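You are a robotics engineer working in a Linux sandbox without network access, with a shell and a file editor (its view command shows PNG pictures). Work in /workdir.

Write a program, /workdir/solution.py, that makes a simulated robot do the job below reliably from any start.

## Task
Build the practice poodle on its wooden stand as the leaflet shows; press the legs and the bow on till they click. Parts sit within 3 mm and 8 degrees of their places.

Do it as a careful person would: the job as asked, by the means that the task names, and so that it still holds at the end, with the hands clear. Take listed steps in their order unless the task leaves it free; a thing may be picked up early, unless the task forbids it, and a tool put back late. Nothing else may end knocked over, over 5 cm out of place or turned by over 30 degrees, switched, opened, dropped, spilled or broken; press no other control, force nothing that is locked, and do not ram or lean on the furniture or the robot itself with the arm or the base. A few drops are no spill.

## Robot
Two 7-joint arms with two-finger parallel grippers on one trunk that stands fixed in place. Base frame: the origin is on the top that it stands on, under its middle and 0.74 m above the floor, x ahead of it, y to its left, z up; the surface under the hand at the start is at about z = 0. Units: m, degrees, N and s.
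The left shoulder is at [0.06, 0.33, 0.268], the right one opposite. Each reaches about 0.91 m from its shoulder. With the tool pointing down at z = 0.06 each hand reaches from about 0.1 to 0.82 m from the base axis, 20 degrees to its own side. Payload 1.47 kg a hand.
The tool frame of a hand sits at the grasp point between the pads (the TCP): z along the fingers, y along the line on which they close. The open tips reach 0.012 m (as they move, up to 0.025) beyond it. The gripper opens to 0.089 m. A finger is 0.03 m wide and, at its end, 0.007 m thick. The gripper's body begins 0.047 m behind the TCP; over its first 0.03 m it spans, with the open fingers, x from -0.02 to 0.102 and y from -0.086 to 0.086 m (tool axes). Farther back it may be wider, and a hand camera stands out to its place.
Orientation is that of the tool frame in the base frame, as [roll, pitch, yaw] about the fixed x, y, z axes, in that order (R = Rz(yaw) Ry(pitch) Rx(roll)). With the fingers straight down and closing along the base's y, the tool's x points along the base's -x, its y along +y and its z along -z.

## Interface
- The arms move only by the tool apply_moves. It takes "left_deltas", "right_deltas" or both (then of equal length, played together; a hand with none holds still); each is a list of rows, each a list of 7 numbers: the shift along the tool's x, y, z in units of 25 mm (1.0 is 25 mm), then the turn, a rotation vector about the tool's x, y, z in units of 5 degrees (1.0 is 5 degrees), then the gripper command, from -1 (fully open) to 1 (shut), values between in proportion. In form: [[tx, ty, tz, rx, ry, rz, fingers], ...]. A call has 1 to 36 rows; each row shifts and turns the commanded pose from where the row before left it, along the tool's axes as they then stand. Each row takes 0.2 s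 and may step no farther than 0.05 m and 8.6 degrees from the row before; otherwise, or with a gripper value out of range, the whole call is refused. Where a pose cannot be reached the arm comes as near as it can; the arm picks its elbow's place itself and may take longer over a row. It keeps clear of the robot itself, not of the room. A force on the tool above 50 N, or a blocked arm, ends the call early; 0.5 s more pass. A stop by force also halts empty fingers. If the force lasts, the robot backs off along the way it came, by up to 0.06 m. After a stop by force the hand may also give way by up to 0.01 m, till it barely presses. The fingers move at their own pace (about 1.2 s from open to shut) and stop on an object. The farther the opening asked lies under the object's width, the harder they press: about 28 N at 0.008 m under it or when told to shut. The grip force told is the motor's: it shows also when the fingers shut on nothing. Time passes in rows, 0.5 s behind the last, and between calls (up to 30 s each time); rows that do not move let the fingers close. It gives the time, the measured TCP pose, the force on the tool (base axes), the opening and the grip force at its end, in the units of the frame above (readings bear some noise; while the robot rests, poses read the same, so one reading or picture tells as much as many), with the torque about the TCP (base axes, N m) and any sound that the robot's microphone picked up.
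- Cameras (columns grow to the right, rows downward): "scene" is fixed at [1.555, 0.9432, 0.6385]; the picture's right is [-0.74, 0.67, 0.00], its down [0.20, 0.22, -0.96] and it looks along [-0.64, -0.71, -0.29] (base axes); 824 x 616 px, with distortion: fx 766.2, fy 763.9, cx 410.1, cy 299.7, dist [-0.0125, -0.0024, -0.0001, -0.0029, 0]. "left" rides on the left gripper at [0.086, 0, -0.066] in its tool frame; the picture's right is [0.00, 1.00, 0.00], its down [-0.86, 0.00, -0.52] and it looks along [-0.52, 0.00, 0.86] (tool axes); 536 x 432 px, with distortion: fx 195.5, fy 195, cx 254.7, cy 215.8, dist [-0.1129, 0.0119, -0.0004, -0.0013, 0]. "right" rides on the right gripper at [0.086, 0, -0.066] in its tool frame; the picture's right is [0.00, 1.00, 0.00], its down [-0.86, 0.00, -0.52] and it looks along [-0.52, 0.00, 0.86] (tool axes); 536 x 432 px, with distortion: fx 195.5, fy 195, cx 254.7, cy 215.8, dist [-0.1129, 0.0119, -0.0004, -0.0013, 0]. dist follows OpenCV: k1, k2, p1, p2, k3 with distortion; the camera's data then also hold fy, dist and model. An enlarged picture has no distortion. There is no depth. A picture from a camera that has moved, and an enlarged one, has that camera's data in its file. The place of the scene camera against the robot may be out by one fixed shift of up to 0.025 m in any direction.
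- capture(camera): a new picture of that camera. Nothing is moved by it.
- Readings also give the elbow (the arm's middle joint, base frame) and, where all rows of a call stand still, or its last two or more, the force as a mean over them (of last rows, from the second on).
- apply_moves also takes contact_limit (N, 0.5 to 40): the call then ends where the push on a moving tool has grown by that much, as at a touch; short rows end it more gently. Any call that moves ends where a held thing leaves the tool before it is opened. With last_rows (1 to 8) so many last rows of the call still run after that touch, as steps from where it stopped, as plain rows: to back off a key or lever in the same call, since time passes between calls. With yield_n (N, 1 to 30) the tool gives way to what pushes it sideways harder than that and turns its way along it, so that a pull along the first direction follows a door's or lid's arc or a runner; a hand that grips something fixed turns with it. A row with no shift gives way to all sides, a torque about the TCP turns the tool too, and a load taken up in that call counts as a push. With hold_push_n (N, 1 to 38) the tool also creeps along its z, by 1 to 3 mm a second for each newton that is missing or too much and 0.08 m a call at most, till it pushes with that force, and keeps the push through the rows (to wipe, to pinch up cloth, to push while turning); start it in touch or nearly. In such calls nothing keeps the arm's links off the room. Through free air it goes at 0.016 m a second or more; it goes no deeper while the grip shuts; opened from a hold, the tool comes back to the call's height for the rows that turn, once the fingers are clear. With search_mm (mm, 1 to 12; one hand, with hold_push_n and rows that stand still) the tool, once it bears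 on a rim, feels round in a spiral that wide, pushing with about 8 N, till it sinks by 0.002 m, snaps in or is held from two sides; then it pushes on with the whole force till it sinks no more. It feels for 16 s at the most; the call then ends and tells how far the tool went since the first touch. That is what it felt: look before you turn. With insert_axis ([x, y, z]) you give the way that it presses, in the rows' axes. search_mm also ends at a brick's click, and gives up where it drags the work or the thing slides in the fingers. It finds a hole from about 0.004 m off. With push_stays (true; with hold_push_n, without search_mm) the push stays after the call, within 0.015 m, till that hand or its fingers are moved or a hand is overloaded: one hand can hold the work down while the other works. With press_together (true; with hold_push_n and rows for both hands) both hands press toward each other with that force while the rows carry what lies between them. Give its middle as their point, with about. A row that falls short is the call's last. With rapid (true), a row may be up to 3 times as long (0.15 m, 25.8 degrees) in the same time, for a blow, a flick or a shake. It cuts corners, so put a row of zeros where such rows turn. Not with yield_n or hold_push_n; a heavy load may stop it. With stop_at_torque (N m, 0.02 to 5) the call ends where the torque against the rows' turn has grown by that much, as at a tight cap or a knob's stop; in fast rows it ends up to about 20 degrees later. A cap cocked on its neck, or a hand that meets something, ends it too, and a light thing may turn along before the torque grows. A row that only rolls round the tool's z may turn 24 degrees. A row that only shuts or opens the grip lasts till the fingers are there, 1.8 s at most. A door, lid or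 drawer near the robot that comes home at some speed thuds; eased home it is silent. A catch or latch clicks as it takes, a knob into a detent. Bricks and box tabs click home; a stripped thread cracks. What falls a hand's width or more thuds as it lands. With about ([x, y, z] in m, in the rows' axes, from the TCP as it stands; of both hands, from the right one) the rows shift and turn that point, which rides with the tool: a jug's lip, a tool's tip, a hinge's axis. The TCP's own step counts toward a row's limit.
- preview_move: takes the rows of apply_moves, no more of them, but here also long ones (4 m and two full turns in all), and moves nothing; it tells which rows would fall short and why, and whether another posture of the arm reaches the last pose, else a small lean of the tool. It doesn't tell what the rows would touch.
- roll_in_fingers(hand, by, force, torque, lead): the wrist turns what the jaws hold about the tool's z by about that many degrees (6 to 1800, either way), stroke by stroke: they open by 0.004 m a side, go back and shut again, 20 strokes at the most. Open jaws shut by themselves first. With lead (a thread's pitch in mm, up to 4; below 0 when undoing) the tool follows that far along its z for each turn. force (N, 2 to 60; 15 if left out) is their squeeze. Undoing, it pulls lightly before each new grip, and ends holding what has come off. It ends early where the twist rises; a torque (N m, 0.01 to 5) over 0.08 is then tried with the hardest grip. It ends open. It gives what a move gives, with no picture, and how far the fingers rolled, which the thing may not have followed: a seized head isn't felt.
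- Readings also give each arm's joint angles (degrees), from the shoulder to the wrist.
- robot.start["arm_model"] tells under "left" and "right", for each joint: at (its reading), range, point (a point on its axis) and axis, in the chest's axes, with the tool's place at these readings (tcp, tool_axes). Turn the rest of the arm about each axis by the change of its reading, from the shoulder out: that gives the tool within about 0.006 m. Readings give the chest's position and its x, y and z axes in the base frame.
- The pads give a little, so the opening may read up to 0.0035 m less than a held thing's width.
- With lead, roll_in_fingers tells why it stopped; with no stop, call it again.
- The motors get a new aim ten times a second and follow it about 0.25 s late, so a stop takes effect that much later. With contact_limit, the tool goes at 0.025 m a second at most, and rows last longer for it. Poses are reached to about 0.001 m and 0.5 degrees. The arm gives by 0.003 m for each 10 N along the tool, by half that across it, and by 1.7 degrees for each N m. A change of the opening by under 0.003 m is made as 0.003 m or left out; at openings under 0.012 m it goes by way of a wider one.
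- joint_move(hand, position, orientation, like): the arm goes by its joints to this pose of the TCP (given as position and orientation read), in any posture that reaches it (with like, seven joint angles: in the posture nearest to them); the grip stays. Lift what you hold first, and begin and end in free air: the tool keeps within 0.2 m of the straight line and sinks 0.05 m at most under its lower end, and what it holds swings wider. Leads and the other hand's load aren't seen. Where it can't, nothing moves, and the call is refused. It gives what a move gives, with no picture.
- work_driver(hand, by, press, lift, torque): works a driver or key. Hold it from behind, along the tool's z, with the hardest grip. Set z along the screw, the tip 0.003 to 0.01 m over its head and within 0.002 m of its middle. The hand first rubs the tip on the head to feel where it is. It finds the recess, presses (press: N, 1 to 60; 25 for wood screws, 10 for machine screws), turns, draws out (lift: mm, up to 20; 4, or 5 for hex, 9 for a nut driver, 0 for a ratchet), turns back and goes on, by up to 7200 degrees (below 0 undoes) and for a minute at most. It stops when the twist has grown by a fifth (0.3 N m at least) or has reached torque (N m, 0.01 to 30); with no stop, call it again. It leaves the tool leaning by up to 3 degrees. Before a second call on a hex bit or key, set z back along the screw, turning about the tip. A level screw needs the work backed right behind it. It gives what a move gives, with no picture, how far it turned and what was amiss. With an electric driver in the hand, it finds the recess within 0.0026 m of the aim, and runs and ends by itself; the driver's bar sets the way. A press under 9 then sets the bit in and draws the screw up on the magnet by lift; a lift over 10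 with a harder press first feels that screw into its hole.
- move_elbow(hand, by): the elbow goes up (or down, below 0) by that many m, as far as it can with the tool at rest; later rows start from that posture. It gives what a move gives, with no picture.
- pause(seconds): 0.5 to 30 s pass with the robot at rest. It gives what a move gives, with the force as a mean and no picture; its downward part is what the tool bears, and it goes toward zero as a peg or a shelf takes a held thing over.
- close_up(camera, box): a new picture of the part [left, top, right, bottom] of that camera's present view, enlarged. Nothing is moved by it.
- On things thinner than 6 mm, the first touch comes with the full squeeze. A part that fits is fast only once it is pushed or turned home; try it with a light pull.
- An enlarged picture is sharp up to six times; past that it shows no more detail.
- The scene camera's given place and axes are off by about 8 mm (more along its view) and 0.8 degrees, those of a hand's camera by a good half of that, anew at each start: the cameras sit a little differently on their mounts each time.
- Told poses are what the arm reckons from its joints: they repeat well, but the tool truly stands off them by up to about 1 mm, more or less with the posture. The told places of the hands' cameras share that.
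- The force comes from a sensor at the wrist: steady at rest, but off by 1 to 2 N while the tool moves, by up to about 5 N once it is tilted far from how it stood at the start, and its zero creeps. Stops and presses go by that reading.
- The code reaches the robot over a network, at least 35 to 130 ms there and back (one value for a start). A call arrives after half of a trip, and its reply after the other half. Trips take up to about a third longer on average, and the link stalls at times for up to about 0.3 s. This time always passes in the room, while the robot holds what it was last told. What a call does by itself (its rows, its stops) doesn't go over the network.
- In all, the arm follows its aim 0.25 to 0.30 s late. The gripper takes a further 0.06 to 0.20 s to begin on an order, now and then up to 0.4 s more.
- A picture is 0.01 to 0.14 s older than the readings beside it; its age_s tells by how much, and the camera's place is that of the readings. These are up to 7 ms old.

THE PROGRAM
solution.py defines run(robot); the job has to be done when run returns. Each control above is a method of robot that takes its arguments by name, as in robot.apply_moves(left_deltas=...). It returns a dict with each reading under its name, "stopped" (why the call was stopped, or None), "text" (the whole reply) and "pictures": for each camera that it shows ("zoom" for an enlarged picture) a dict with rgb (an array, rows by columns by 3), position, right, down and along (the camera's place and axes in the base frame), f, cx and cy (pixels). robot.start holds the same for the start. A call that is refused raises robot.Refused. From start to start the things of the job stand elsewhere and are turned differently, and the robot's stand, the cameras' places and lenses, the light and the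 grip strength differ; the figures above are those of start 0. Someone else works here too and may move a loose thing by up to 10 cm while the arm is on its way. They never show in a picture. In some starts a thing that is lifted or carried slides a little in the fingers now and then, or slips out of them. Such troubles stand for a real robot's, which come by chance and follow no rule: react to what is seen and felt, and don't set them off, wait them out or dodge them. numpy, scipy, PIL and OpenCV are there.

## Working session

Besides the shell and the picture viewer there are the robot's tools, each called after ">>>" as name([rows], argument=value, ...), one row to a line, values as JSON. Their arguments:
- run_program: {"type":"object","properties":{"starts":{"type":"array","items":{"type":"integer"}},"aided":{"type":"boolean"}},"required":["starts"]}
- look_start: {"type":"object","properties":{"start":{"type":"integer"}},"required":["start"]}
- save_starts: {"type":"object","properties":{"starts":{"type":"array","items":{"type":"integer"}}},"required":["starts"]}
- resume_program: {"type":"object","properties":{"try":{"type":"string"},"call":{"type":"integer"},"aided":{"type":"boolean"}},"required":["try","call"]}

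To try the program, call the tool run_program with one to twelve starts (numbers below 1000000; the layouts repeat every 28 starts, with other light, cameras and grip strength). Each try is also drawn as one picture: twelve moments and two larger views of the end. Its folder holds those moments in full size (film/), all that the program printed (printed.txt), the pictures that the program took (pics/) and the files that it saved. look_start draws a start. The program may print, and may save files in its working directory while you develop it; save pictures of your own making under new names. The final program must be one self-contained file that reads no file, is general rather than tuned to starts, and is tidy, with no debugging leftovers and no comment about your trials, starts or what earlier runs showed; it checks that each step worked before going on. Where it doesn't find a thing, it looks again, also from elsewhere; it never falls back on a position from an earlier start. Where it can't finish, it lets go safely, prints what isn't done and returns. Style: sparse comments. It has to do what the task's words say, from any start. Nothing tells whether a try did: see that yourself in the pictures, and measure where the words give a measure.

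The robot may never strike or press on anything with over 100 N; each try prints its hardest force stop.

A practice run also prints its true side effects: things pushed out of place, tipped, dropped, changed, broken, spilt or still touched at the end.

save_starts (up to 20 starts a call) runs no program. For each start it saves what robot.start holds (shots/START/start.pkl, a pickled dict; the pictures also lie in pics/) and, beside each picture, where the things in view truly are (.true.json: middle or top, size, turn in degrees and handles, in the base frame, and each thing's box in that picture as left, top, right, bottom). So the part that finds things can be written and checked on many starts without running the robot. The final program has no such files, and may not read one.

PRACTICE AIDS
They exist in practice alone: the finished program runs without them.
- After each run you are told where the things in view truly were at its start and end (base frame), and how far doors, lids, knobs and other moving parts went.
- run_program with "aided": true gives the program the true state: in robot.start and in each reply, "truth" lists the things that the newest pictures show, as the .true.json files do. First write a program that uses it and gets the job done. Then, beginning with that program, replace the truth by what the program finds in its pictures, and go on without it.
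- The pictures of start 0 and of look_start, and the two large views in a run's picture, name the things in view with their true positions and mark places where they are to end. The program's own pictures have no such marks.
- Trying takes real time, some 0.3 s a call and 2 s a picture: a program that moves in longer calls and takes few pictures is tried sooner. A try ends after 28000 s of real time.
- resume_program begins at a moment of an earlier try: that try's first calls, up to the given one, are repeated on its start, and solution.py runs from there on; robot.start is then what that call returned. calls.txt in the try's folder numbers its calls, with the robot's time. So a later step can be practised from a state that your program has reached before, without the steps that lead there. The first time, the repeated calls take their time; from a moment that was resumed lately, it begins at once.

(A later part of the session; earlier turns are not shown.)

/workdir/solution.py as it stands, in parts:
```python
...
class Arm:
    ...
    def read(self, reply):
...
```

View /workdir/v/a.png

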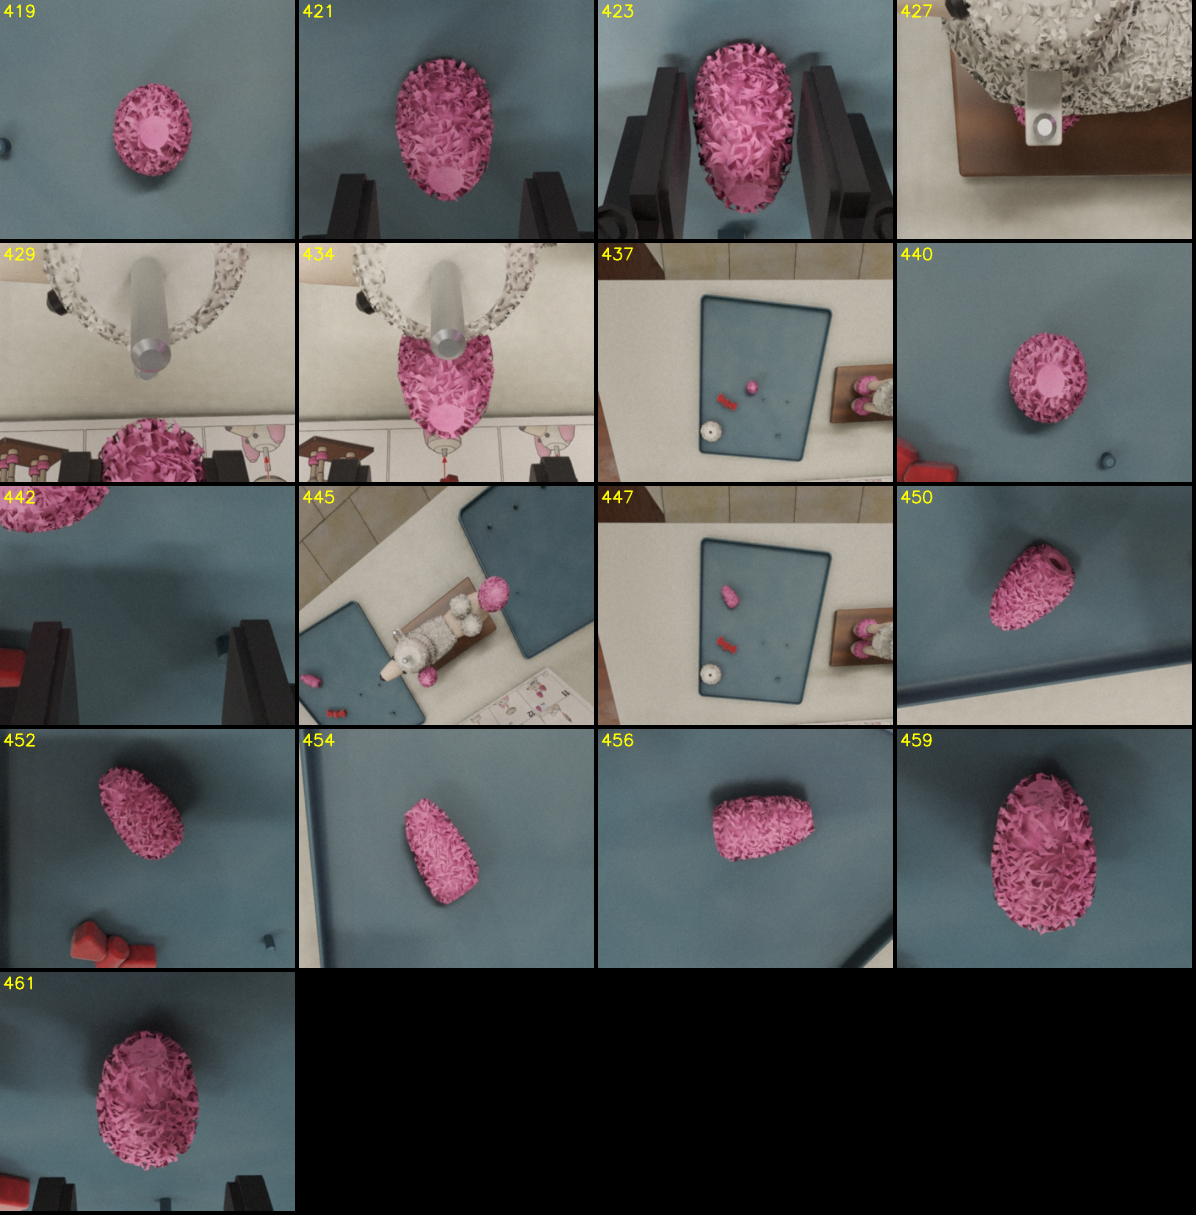

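```bash
cd /workdir && python dev/build.py final && wc -l solution.py && awk 'length>120' solution.py | head; grep -n "dbg\|mark(\|snap(\|open(\|pickle\|truth" solution.py; python -m pyflakes solution.py 2>/dev/null; python -c "import ast;ast.parse(open('solution.py').read());print('ok')"; grep -n "#" solution.py | head -80
```

```text
1659 lines
1659 solution.py
ok
68:# ---------------------------------------------------------------- shapes
313:# ---------------------------------------------------------------- seeing
625:# ---------------------------------------------------------------- moving
891:# ---------------------------------------------------------------- planning
1022:# ---------------------------------------------------------------- the bench
1346:# ---------------------------------------------------------------- building
```

```bash
cd /workdir && sed -n 1,625p solution.py
```

```text
"""Builds the practice poodle on its stand, in the order of the leaflet.

Lengths are in millimetres and angles in degrees; the robot's metres are converted where they come in or go out.
"""
from contextlib import suppress
from dataclasses import dataclass, field, replace
from functools import cached_property, lru_cache
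from itertools import permutations, product

import cv2
import numpy as np
from scipy.optimize import least_squares
from scipy.spatial import ConvexHull
from scipy.spatial.distance import cdist
from scipy.spatial.transform import Rotation

UP = np.array([0.0, 0.0, 1.0])


class Failed(Exception):
    """A step did not work out."""


TROUBLES = Failed, ValueError, cv2.error


def turn(axis, degrees):
    return cv2.Rodrigues(np.eye(3)["xyz".index(axis)] * np.radians(degrees))[0]


def toward(degrees):
    return turn("z", degrees)[:, 0]


def bearing(v):
    return float(np.degrees(np.arctan2(v[1], v[0])))


def wrap(degrees):
    return (degrees + 180) % 360 - 180


def apart(a, b):
    return float(np.hypot(a[0] - b[0], a[1] - b[1]))


def unit(v):
    return v / max(np.linalg.norm(v), 1e-9)


def at_height(p, z):
    return np.array([p[0], p[1], z], float)


def rotvec(R):
    return Rotation.from_matrix(R).as_rotvec(degrees=True)


def rotation(vector):
    return cv2.Rodrigues(np.radians(np.asarray(vector, float)))[0]


def tool_axes(heading, lean=0.0):
    """Fingers down with the camera toward heading; a positive lean lifts the camera."""
    return turn("z", heading) @ np.diag([1.0, -1.0, -1.0]) @ turn("y", lean)


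# ---------------------------------------------------------------- shapes

@dataclass
class Piece:
    """A convex piece of a shape. A flat face shows only from the side given by facing."""
    points: np.ndarray
    coloured: bool = True
    facing: int = 0


def circles(profile, x=0.0, y=0.0):
    a = np.linspace(0, 2 * np.pi, 32, endpoint=False)
    return np.vstack([np.c_[x + r * np.cos(a), y + r * np.sin(a), np.full(32, h)] for r, h in profile])


def lump(*profile, x=0.0, y=0.0, coloured=True):
    return [Piece(circles(profile, x, y), coloured)]


def face(r, h, x=0.0, y=0.0, coloured=False, facing=1):
    return [Piece(circles([(r, h)], x, y), coloured, facing)]


def block(half_x, half_y, low, high, x=0.0, coloured=False):
    corners = [(x + i * half_x, j * half_y, h) for i in (-1, 1) for j in (-1, 1) for h in (low, high)]
    return [Piece(np.array(corners, float), coloured)]


def pin(r, low, top, x=0.0, y=0.0):
    return (lump((r, low), (r, top - 1.2), x=x, y=y, coloured=False)
            + lump((r, top - 1.2), (r - 1.2, top), x=x, y=y, coloured=False) + face(r - 1.2, top, x, y))


def barrel(h, *profile, coloured):
    return [Piece(circles(profile)[:, [2, 0, 1]] + h * UP, coloured)]


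def wing(side):
    outline = [(5, 5.6, 5), (5, 10.6, 5), (20, 0.8, 6.3), (18, 19.3, 6.3), (23.5, 10, 6.3)]
    return [Piece(np.array([(s * t, side * y, h) for y, h, t in outline for s in (-1, 1)], float))]


LEG_PLACES = [(48, 20), (-48, 20), (48, -20), (-48, -20)]
HIP_PLACES = [(-38.2, 15.5), (-38.2, -15.5)]
EAR_PLACES = [(0, 34), (0, -34)]
TAIL_X, NECK_X = -71.3, 52.0
ARM_BASE = [(81 if z < 140 else 70, z) for z in range(0, 341, 12)]
TRAY_FLOOR, TRAY_RIM = 4.0, 14.0
TRAY_PEGS = {"left": [(-20, -15, 14), (-20, -70, 14), (-100, -58, 14), (-100, -62, 14)],
             "right": [(-20, 85, 14), *((110, y, 18) for y in (-80, -25, 30, 85))]}
LEAFLET_SLOPE = np.array([[0, 1, 0], turn("y", -30) @ UP])
LEAFLET = list(product(range(-210, 211, 10), range(7, 308, 10))) @ LEAFLET_SLOPE
RED_PRINTS = [(-175, 222), (-145, 218), (-13, 235), (13, 230), (30, 265), (-51, 177), (-81, 143), (-169, 48),
              (-132, 87), (0, 55), (30, 88), (80, 28), (137, 45), (180, 45)] @ LEAFLET_SLOPE

STAND = block(100, 60, 0, 18, coloured=True) + sum((pin(4, 18, 38, x, y) for x, y in LEG_PLACES), [])
LEG_TOP = face(8, 84, coloured=True) + pin(4, 85, 97)
LEG = lump((12.5, 0), (13.5, 5), (13.2, 10), (11, 15.5)) + lump((8, 15.5), (8, 84)) + LEG_TOP
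TAIL_TOP = face(6.3, 42, coloured=True) + pin(3, 42, 55)
TAIL = lump((6.5, 0), (6.5, 41)) + TAIL_TOP
HIP_PINS = [face(10.5, 63, x, y) + pin(3, 63, 74, x, y) for x, y in HIP_PLACES]
TAIL_PIN = face(7, 61, TAIL_X) + pin(3, 61, 76, TAIL_X)
NECK_TOP = face(10, 104, NECK_X) + block(6, 4, 105, 119, NECK_X) + block(4.8, 2.8, 120, 120, NECK_X)
TORSO = (sum((lump((8, 0), (9.5, 10), (9.5, 25), x=x, y=y, coloured=False) for x, y in LEG_PLACES), [])
         + barrel(38, (8, -77), (19, -67), (24, -45), (21, -10), coloured=False)
         + barrel(38, (24, -10), (29, 10), (30, 45), (22, 70), (8, 79), coloured=True))
BODY = (TORSO + sum(HIP_PINS, TAIL_PIN) + face(16, 69, NECK_X)
        + lump((10, 69), (10, 104), x=NECK_X, coloured=False) + NECK_TOP)
EAR_PINS = [pin(3, 4, 22, x, y) for x, y in EAR_PLACES]
HEAD_PIN = pin(3, 40, 73)
HEAD = (sum(EAR_PINS, block(4, 38.5, 0, 4)) + barrel(17, (11.5, 15), (10, 33), (7.3, 49), coloured=False)
        + barrel(17, (4.8, 49), (4.8, 52), (2, 54), coloured=False)
        + lump((15, 1), (21, 9), (22.8, 20), (21, 31), (14, 40)) + face(13, 40) + HEAD_PIN)
ANKLE = lump((14.3, 0), (18.1, 5), (19.1, 13.5), (18, 22), (14.1, 27)) + face(8.7, 26.5)
BALL = lump((8.5, 0), (15.7, 4), (18.6, 12.6), (18.5, 19), (14.8, 28), (7.5, 32))
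ROSETTE = lump((11, 0), (15.3, 2.5), (15.6, 10), (12.1, 17), (6.5, 20))
RUFF = lump((21.5, 0), (28.7, 5.4), (29.8, 11.5), (28.2, 17.6), (21.6, 23)) + face(19, 23) + face(10.6, 22.5)
TOPKNOT = lump((16.5, 0), (23.7, 5.4), (24.5, 11), (23, 16.6), (16.7, 22)) + face(14, 22) + face(3.5, 21.5)
COLLAR = lump((16.5, 0), (16.5, 10.5)) + face(12, 11, coloured=True) + face(10.5, 9.5)
EAR = lump((9, 0), (12.5, 5), (13.1, 13), (12.6, 23), (9.6, 35), (6.2, 41))
BOW = (lump((6.7, 0), (6.7, 14), (5, 16)) + wing(1) + wing(-1) + face(3.3, 0, facing=-1))


def skin(corners, spacing):
    """Points spread over the convex hull of the corners."""
    a, b, c = corners[ConvexHull(corners, qhull_options="QJ").simplices].transpose(1, 0, 2)
    areas = np.linalg.norm(np.cross(b - a, c - a), axis=1) / 2
    random = np.random.default_rng(0)
    picked = random.choice(len(areas), int(6 * areas.sum() / spacing ** 2) + 1, p=areas / areas.sum())
    u, v, w = random.dirichlet([1, 1, 1], len(picked)).T[..., None]
    points = np.vstack([corners, u * a[picked] + v * b[picked] + w * c[picked]])
    return points[np.unique(np.floor(points / spacing), axis=0, return_index=True)[1]]


@dataclass(eq=False)
class Kind:
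    """A kind of part, with mark as its sharpest feature.

    It is put on held across width at one of the heights in grips; spare gives more (x, height, width) to shift it by.
    """
    name: str
    shape: list
    colour: str
    mark: list = None
    side: str = "right"
    width: float = 0.0
    grips: tuple = ()
    round: bool = True
    reversible: bool = False
    grain: float = 1.25
    spare: tuple = ()

    @cached_property
    def points(self):
        return np.vstack([skin(piece.points, 3.0) for piece in self.shape])

    @cached_property
    def height(self):
        return max(piece.points[:, 2].max() for piece in self.shape)

    @cached_property
    def radius(self):
        return float(np.hypot(*self.points[:, :2].T).max())

    @cached_property
    def size(self):
        return max(self.radius, self.height / 2)

    @cached_property
    def rest(self):
        """How the part is turned when it rests on a flat surface."""
        return turn("y", 90 * (self.name == "bow"))


KINDS = {kind.name: kind for kind in (
    Kind("stand", STAND, "wood", round=False),
    Kind("leg", LEG, "tan", LEG_TOP, "right", 16, (56,), spare=((0, 36, 16), (0, 74, 16), (0, 8, 27))),
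    Kind("ankle pompom", ANKLE, "pink", ANKLE[-1:], "right", 34, (17, 13.5), reversible=True),
    Kind("body", BODY, "fur", sum(HIP_PINS, TAIL_PIN) + NECK_TOP, "right", 56, (34,), round=False, grain=3,
         spare=((NECK_X, 90, 20),)),
    Kind("hip rosette", ROSETTE, "fur", None, "right", 27, (9,)),
    Kind("tail", TAIL, "tan", TAIL_TOP, "right", 13, (28,), spare=((0, 14, 13),)),
    Kind("tail pompom", BALL, "pink", None, "right", 33, (13, 17)),
    Kind("neck ruff", RUFF, "fur", RUFF[-1:], "left", 55, (10, 17), reversible=True),
    Kind("collar", COLLAR, "blue", COLLAR, "left", 33, (8.5, 5.5), reversible=True),
    Kind("head", HEAD, "fur", sum(EAR_PINS, pin(3, 62, 73)), "left", 6, (50, 60), round=False, grain=2,
         spare=((0, 22, 42),)),
    Kind("ear", EAR, "pink", None, "left", 22, (14, 22)),
    Kind("topknot", TOPKNOT, "fur", TOPKNOT[-1:], "left", 45, (10, 17), reversible=True),
    Kind("bow", BOW, "red", BOW, "left", 47, (10,), round=False, grain=1.5),
)}


@dataclass
class Step:
    """Where a part goes, in the stand's frame (x toward the head), and the peg that it goes over."""
    kind: Kind
    seat: tuple
    peg: list
    clicks: bool = False

    @property
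    def points(self):
        return np.vstack([piece.points for piece in self.peg])

    @property
    def rise(self):
        """How far the peg stands above the seat."""
        return self.points[:, 2].max() - self.seat[2]


def shifted(shape, *offset):
    return [replace(piece, points=piece.points + offset) for piece in shape]


STEPS = [
    *(Step(KINDS["leg"], (x, y, 18), pin(4, 18, 38, x, y), clicks=True) for x, y in LEG_PLACES),
    *(Step(KINDS["ankle pompom"], (x, y, 34), shifted(LEG_TOP, x, y, 18)) for x, y in LEG_PLACES),
    Step(KINDS["body"], (0, 0, 103), sum((shifted(LEG_TOP, x, y, 18) for x, y in LEG_PLACES if x < 0), [])),
    *(Step(KINDS["hip rosette"], (x, y, 166), shifted(peg, 0, 0, 103)) for (x, y), peg in zip(HIP_PLACES, HIP_PINS)),
    Step(KINDS["tail"], (TAIL_X, 0, 164), shifted(TAIL_PIN, 0, 0, 103)),
    Step(KINDS["tail pompom"], (TAIL_X, 0, 206), shifted(TAIL_TOP, TAIL_X, 0, 164)),
    Step(KINDS["neck ruff"], (NECK_X, 0, 172), shifted(NECK_TOP, 0, 0, 103)),
    Step(KINDS["collar"], (NECK_X, 0, 195), shifted(NECK_TOP, 0, 0, 103)),
    Step(KINDS["head"], (NECK_X, 0, 208), shifted(NECK_TOP, 0, 0, 103)),
    *(Step(KINDS["ear"], (NECK_X, y, 212), shifted(peg, NECK_X, 0, 208)) for (_, y), peg in zip(EAR_PLACES, EAR_PINS)),
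    Step(KINDS["topknot"], (NECK_X, 0, 248), shifted(HEAD_PIN, NECK_X, 0, 208)),
    Step(KINDS["bow"], (NECK_X, 0, 270), face(4, 270, NECK_X) + pin(3, 268, 281, NECK_X), clicks=True),
]


@dataclass(eq=False)
class Thing:
    """A part with the pose of its own frame: the origin in the middle of its underside, z along its hole."""
    kind: Kind
    p: np.ndarray
    R: np.ndarray = field(default_factory=lambda: np.eye(3))
    score: float = 0.0

    def point(self, x, y, h):
        return self.p + self.R @ [x, y, h]

    @property
    def middle(self):
        return self.point(0, 0, self.kind.height / 2)

    @property
    def yaw(self):
        return bearing(self.R[:, 0])

    @property
    def points(self):
        return self.p + self.kind.points @ self.R.T

    @property
    def upward(self):
        """Where the side points that is on top when the part rests."""
        return self.R @ self.kind.rest[2]

    @property
    def tilt(self):
        return float(np.degrees(np.arccos(np.clip(self.upward[2], -1, 1))))

    def righted(self, tilt=0.0):
        """The part turned back toward the way it rests, till so much tilt is left."""
        return self.turned(toward(bearing(self.upward) - 90) * (self.tilt - tilt))

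    def raised(self, by):
        return replace(self, p=self.p + by * UP)

    def lowered(self, floor):
        return self.raised(floor - self.points[:, 2].min())

    def twins(self):
        """The poses in which the part is as good as in this one."""
        if not self.kind.round:
            return [replace(self, R=self.R @ turn("z", yaw)) for yaw in (0, 180)[:1 + (self.kind.name == "bow")]]
        poses = [self, self.turned(180 * self.R[:, 0])] if self.kind.reversible and self.tilt > 45 else [self]
        return [replace(t, R=t.R @ turn("z", bearing(t.R[2]) + yaw)) for t in poses for yaw in range(0, 360, 15)]

    def turned(self, vector):
        R = rotation(vector)
        return replace(self, p=self.middle + R @ (self.p - self.middle), R=R @ self.R)


# ---------------------------------------------------------------- seeing

INKS = [tuple(255 * ((code >> bit) & 1) for bit in range(4)) for code in (1, 2, 4, 8, 3, 12, 5, 10, 6, 9)]


def blur(image, sigma):
    return cv2.GaussianBlur(image, (0, 0), sigma)


def above(value, level, softness):
    return np.clip((value - level) / (2 * softness) + 0.5, 0, 1)


def gradients(image):
    gx, gy = (cv2.Sobel(image, cv2.CV_32F, i, 1 - i, scale=0.125) for i in (1, 0))
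    ones = np.ones((1, 1 if image.ndim == 2 else image.shape[2]), np.float32)
    return [cv2.transform(m, ones) for m in (gx * gx, gx * gy, gy * gy)]


def edges(image, noise):
    """Edge directions as doubled angles, of about unit length on any clear edge whatever its contrast."""
    xx, xy, yy = gradients(blur(image, 1.0))
    scale = (np.sqrt(xx + yy) + 1e-6) * (1.5 * np.sqrt(blur(xx + yy, 2.5)) + noise)
    return np.dstack([(xx - yy) / scale, 2 * xy / scale])


def off_line(points, a, b):
    """How near the points come to the line through a and b."""
    return np.linalg.norm(np.cross(points - a, unit(b - a)), axis=1).min()


def summit(a, b, c):
    return float(np.clip(0.5 * (a - c) / min(a - 2 * b + c, -1e-9), -1, 1))


class View:
    """A picture without distortion, with the camera's pose put right by mount and its colours by white."""

    def __init__(self, picture, mount, white):
        self.rgb, self.white = picture["rgb"], white
        self.f, self.centre = picture["f"], np.array([picture["cx"], picture["cy"]])
        u, _, vt = np.linalg.svd(np.array([picture["right"], picture["down"], picture["along"]]).T)
        self.told = np.array(picture["position"]) * 1000, u @ vt
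        self.layers = {}
        self.remount(mount)

    def remount(self, mount):
        position, axes = self.told
        self.eye, self.axes = position + axes @ mount[:3], axes @ rotation(mount[3:])

    def pixel(self, points):
        q = (points - self.eye) @ self.axes
        return q[..., :2] / np.maximum(q[..., 2:], 1.0) * self.f + self.centre

    def shows(self, point, margin=0):
        uv = self.pixel(point)
        return bool((uv > margin).all() and (uv < np.array(self.rgb.shape[1::-1]) - margin).all())

    def hides(self, thing, point):
        """Whether the line of sight to the point goes through the thing."""
        return off_line(thing.points, self.eye, point) < 2

    def onto(self, points, z):
        rays = points - self.eye
        return self.eye + rays * (z - self.eye[2]) / np.minimum(rays[..., 2:], -1.0)

    @cached_property
    def tones(self):
        r, g, b = cv2.split(np.log(self.rgb.astype(np.float32) * np.float32(200 / self.white) + 8))
        return np.dstack([(r + g + b) / 3 - np.float32(np.log(208)), r - g, b - g])

    def colour(self, name):
        light, red, blue = cv2.split(blur(self.tones, 1.0))
        if name == "pink":
            return above(red, 0.2, 0.07) * above(blue - 0.25 * red, 0, 0.05)
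        if name == "red":
            return above(red, 0.5, 0.12) * above(0.25 * red - blue, 0, 0.05) * above(blue + 0.3 * red, 0, 0.05)
        if name == "blue":
            return above(blue, 0.28, 0.07) * above(-red, 0.2, 0.07)
        if name == "tray":
            return above(blue - red, 0.1, 0.05) * above(-light, 0.25, 0.1)
        if name == "wood":
            return above(red - blue, 0.03, 0.06) * above(-light, 0.25, 0.12)
        plain = above(red - blue, -0.1, 0.05) * (1 - self.colour("pink")) * above(-red, -0.5, 0.1)
        if name == "tan":
            return plain * above(red - blue, 0.04, 0.08)
        if name == "lit tan":
            return plain * above(red - blue, 0.05, 0.05) * above(light, -0.3, 0.12)
        xx, xy, yy = (blur(t, 2.0) for t in gradients(blur(self.tones[..., 0], 0.8)))
        rough = np.sqrt(np.maximum(xx + yy - np.hypot(xx - yy, 2 * xy), 0) / 2)
        return plain * above(rough, 0.008, 0.004)

    def patch(self, layer, middle, half, grain):
        """The layer as it falls on the level plane through middle, 2 * half + 1 cells of grain mm wide."""
        spread = grain * self.f / max(float((middle - self.eye) @ self.axes[:, 2]), 1.0)
        sigma = round(min(0.4 * spread, 6.0) * 2) / 2 if spread > 1.5 else 0
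        if (layer, sigma) not in self.layers:
            image = self.tones if layer == "tones" else self.colour(layer)
            self.layers[layer, sigma] = blur(image, sigma) if sigma else image
        corner = middle - [half * grain, half * grain, 0] - self.eye
        lens = np.array([[self.f, 0, self.centre[0]], [0, self.f, self.centre[1]], [0, 0, 1]])
        warp = lens @ self.axes.T @ np.c_[[grain, 0, 0], [0, grain, 0], corner]
        border = cv2.BORDER_REPLICATE if layer == "tones" else cv2.BORDER_CONSTANT
        return cv2.warpPerspective(self.layers[layer, sigma], warp, (2 * half + 1,) * 2, borderMode=border,
                                   flags=cv2.INTER_LINEAR | cv2.WARP_INVERSE_MAP)

    def stencil(self, thing, shape, grain):
        """How the shape would look from here: its middle and half width, its edges, its coloured and whole area."""
        side = np.sign(thing.R[:, 2] @ (self.eye - thing.p))
        pieces = [piece for piece in shape if piece.facing in (0, side)]
        clouds = [thing.p + piece.points @ thing.R.T for piece in pieces]
        points = np.vstack(clouds)
        middle = (points.min(0) + points.max(0)) / 2
        half = min(int(np.abs(self.onto(points, middle[2]) - middle).max() / grain) + 8, 500)
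        size = 2 * half + 1
        drawing, area = np.zeros((3 * size, 3 * size, 4), np.uint8), np.zeros((3 * size, 3 * size, 2), np.uint8)
        for i, (piece, cloud) in enumerate(zip(pieces, clouds)):
            cells = (self.onto(cloud, middle[2]) - middle)[:, :2] / grain + half
            hull = cv2.convexHull(np.rint((3 * cells + 1) * 16).astype(np.int32))
            cv2.fillConvexPoly(drawing, hull, INKS[i % len(INKS)], shift=4)
            cv2.fillConvexPoly(area, hull, (255 * piece.coloured, 255), shift=4)
        drawing, area = (np.float32(cv2.resize(m, (size, size), interpolation=cv2.INTER_AREA)) for m in (drawing, area))
        return middle, half, edges(drawing, 3.0), *cv2.split(area / 255)

    def scores(self, thing, reach, grain, shape=None):
        middle, half, lines, area, whole = self.stencil(thing, shape or thing.kind.shape, grain)
        wide = half + int(np.ceil(reach / grain)) + 1
        seen = edges(self.patch("tones", middle, wide, grain) * np.float32([1, 1.5, 1.5]), 0.012)
        score = cv2.matchTemplate(seen, lines, cv2.TM_CCORR) / (lines ** 2).sum()
        if shape is None:
            around = np.maximum(blur(whole, 6.0) - blur(whole, 2.0), 0)
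            mask = area / (area.sum() + 1e-6) - around / (around.sum() + 1e-6)
            colour = "lit tan" if thing.kind.colour == "tan" and thing.tilt > 60 else thing.kind.colour
            tint = cv2.matchTemplate(self.patch(colour, middle, wide, grain), mask, cv2.TM_CCORR)
            score = 0.6 * score + 0.4 * tint
        return score

    def match(self, thing, reach, grain, shape=None):
        """The thing slid level by up to reach to where it fits best; with shape, by those edges alone."""
        score = self.scores(thing, reach, grain, shape)
        _, best, _, (i, j) = cv2.minMaxLoc(score[1:-1, 1:-1])
        cells = [i + summit(*score[j + 1, i:i + 3]), j + summit(*score[j:j + 3, i + 1])]
        shift = (np.array(cells) + 1 - len(score) // 2) * grain
        return replace(thing, p=thing.p + [*shift, 0], score=best)

    def match_yaw(self, thing, step, grain, shape=None):
        """Climbs to the yaw that fits best."""
        def tried(degrees):
            return self.match(thing.turned(degrees * UP), 4 * grain, grain, shape)

        fits = {k: tried(k * step) for k in (-1, 0, 1)}
        for _ in range(8):
            best = max(fits, key=lambda k: fits[k].score)
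            missing = {best - 1, best + 1} - set(fits)
            if not missing:
                return tried((best + summit(*(fits[best + k].score for k in (-1, 0, 1)))) * step)
            fits.update({k: tried(k * step) for k in missing})
        return best_of(fits.values())

    def details(self, thing):
        """Above 0 if a round part's ends show as they should from here, below 0 if they don't."""
        kind, merit = thing.kind, 0.0
        top = thing.point(0, 0, kind.height)
        over, under = thing.R[:, 2] @ unit(self.eye - top), thing.R[:, 2] @ unit(thing.p - self.eye)
        if kind.round and not kind.reversible and under > 0.3:
            hole = self.match(thing, 5, 0.4, face(3.1, 0, facing=0))
            merit += 2 * under * (hole.score - 0.4 - 0.03 * apart(hole.p, thing.p))
        if kind.colour == "tan" and self.shows(top):
            merit += self.match(thing, 3, 0.5, kind.mark).score - 0.3
        elif not kind.mark and over > 0.3:
            light = self.patch("tones", top, 20, 0.5)[..., 0]
            rough = np.abs(light - blur(light, 1.0))
            merit += over * (0.75 - min(rough[14:27, 14:27].mean() / (rough.mean() + 1e-6), 1))
        return merit

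    def scan(self, model, centre, reach, grain, yaws=(0,), most=6):
        """The best places within reach of centre for a thing that lies like the model."""
        tall = np.ptp((model.kind.points @ model.R.T)[:, 2])
        tiles = int(np.ceil(reach * tall / (5 * grain * self.eye[2])))
        offsets = (np.arange(tiles) * 2 + 1 - tiles) * reach / tiles
        peaks = []
        for dx, dy, yaw in product(offsets, offsets, yaws):
            guess = model.turned(yaw * UP)
            guess.p = guess.p + at_height(centre - guess.middle, 0) + [dx, dy, 0]
            score = self.scores(guess, reach / tiles, grain)
            for j, i in np.argwhere((score == cv2.dilate(score, np.ones((9, 9)))) & (score > 0.15)):
                shift = np.array([i - len(score) // 2, j - len(score) // 2, 0]) * grain
                peaks.append(replace(guess, p=guess.p + shift, score=float(score[j, i])))
        found = [self.match(peak, 4 * grain, grain) for peak in distinct(peaks, most)]
        if len(yaws) > 1:
            return distinct([self.match_yaw(thing, (yaws[1] - yaws[0]) / 3, grain) for thing in found], most)
        return distinct([self.match(thing, 2 * grain, grain) for thing in found], most)


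def best_of(things):
    return max(things, key=lambda thing: thing.score)


def distinct(things, most):
    kept = []
    for thing in sorted(things, key=lambda t: -t.score):
        if len(kept) < most and all(apart(thing.middle, t.middle) > max(thing.kind.radius, 15) for t in kept):
            kept.append(thing)
    return kept


def triangulate(views, thing, reach, grain):
    """The thing moved to where all the views agree that it is."""
    fits = [view.match(thing, reach, grain) for view in views]
    rays = [unit(fit.middle - view.eye) for view, fit in zip(views, fits)]
    across = [np.eye(3) - np.outer(ray, ray) for ray in rays]
    weighted = [max(fit.score, 0.05) ** 3 * a for a, fit in zip(across, fits)]
    middle = np.linalg.solve(sum(weighted), sum(a @ view.eye for a, view in zip(weighted, views)))
    misses = np.array([np.linalg.norm(a @ (middle - fit.middle)) for a, fit in zip(across, fits)])
    scores = [fit.score + 0.4 * view.details(fit) for view, fit in zip(views, fits)] - 0.03 * misses / grain
    return replace(thing, p=thing.p + middle - thing.middle, score=float(np.maximum(scores, 0).mean()))


def fit_pose(views, guess, floor):
    """The pose of a part near the guess, however it lies."""
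    kind = guess.kind
    grain = float(np.clip(kind.size / 30, 0.6, 2))

    def climb(best, free, cell, steps):
        best = triangulate(views, best, 6 * cell, cell)
        for step in steps:
            for _ in range(4):
                axes = best.R.T[:2 if kind.round else 3] if free else UP[None]
                tried = best_of(triangulate(views, best.turned(step * a), 4 * cell, cell) for a in (*axes, *-axes))
                if tried.score <= best.score:
                    break
                best = tried
        return best

    def search(turns, free, most):
        starts = [triangulate(views, guess.turned(rotvec(R @ guess.R.T)).lowered(floor), 30, 2 * grain) for R in turns]
        rough = best_of(climb(start, free, grain, (10, 5)) for start in sorted(starts, key=lambda t: -t.score)[:most])
        return replace(climb(rough, free, min(grain, 0.8), (3, 1.5)), score=rough.score)

    spins = [0] if kind.round else range(0, 360, 30)
    resting = search([turn("z", spin) @ kind.rest for spin in spins], False, 4)
    lies = [turn("z", side) @ turn("y", tilt) for tilt in np.linspace(0, 180, 9)[:5 if kind.reversible else 9]
            for side in np.linspace(0, 360, int(16 * np.sin(np.radians(tilt))) + 1, endpoint=False)]
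    tumbled = search([lie @ turn("z", spin) for lie in lies for spin in spins], True, 10)
    if resting.score > tumbled.score - 0.04 and abs(resting.points[:, 2].min() - floor) < 3:
        return resting.lowered(floor)
    return min(tumbled.twins(), key=lambda twin: twin.tilt)


def table_white(view, centre):
    """The colour in which this camera shows the bare table."""
    grid = np.linspace(-200, 200, 60)
    uv = np.rint(view.pixel(centre + np.array(list(product(grid, grid, [0]))))).astype(int)
    uv = uv[((uv >= 0) & (uv < view.rgb.shape[1::-1])).all(1)]
    samples = blur(view.rgb, 1.0)[uv[:, 1], uv[:, 0]].astype(float)
    light = samples.sum(1)
    return np.median(samples[light >= np.percentile(light, 65)], axis=0)


@dataclass
class Tray:
    centre: np.ndarray
    axes: np.ndarray
    half: np.ndarray

    def inset(self, p):
        """How far p lies inside the tray's edge."""
        return (self.half - np.abs((p - self.centre) @ self.axes)[..., :2]).min(-1)

    @property
    def corners(self):
        return self.centre + np.array([(*(self.half * s), 0) for s in product((-1, 1), (-1, 1))]) @ self.axes.T


def find_trays(view, centre, reach, grain):
    half = int(reach / grain)
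    mask = np.uint8(view.patch("tray", at_height(centre, TRAY_RIM - 1), half, grain) > 0.5)
    mask = cv2.morphologyEx(mask, cv2.MORPH_CLOSE, np.ones((3, 3)))
    solid = np.zeros_like(mask)
    cv2.drawContours(solid, cv2.findContours(mask, cv2.RETR_EXTERNAL, cv2.CHAIN_APPROX_SIMPLE)[0], -1, 1, -1)
    disc = cv2.getStructuringElement(cv2.MORPH_ELLIPSE, (int(25 / grain) * 2 + 1,) * 2)
    trays = []
    for outline in cv2.findContours(cv2.morphologyEx(solid, cv2.MORPH_OPEN, disc), cv2.RETR_EXTERNAL,
                                    cv2.CHAIN_APPROX_NONE)[0]:
        middle, size, yaw = cv2.minAreaRect(outline)
        if 200 < min(size) * grain and max(size) * grain < 380:
            yaw = (yaw + 90 * (size[0] < size[1]) + 90) % 180 - 90
            edge = at_height(centre, 0) + np.c_[outline[:, 0] - half, np.zeros(len(outline))] * grain

            def tray(x):
                return Tray(at_height(x, 0), turn("z", x[2]), x[3:])

            guess = np.r_[centre[:2] + (np.array(middle) - half) * grain, yaw, np.sort(size)[::-1] * grain / 2]
            trays.append(tray(least_squares(lambda x: tray(x).inset(edge), guess, loss="cauchy", f_scale=3).x))
    return trays


def find_leaflet(views, centre, facing):
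    """Points on the leaflet near the centre, found by its reddish prints; None if it doesn't show."""
    def fit(middle, yaw, step):
        places = middle + step * np.array(list(product(range(-40, 41), range(-40, 41), [0])))
        prints = places[:, None] + RED_PRINTS @ turn("z", yaw).T
        score = np.mean([cv2.remap(red, np.float32(view.pixel(prints)), None, cv2.INTER_LINEAR)
                         for view, red in zip(views, reds)], axis=(0, 2))
        return score.max(), yaw, places[score.argmax()]

    reds = [blur(above(view.tones[..., 1] - blur(view.tones[..., 1], 8.0), 0.15, 0.15), 1.0) for view in views]
    _, facing, centre = max(fit(centre, facing + by, 4) for by in range(-16, 17))
    best, facing, centre = max(fit(centre, facing + by / 4, 1) for by in range(-6, 7))
    return centre + LEAFLET @ turn("z", facing).T if best > 0.25 else None


# ---------------------------------------------------------------- moving
```

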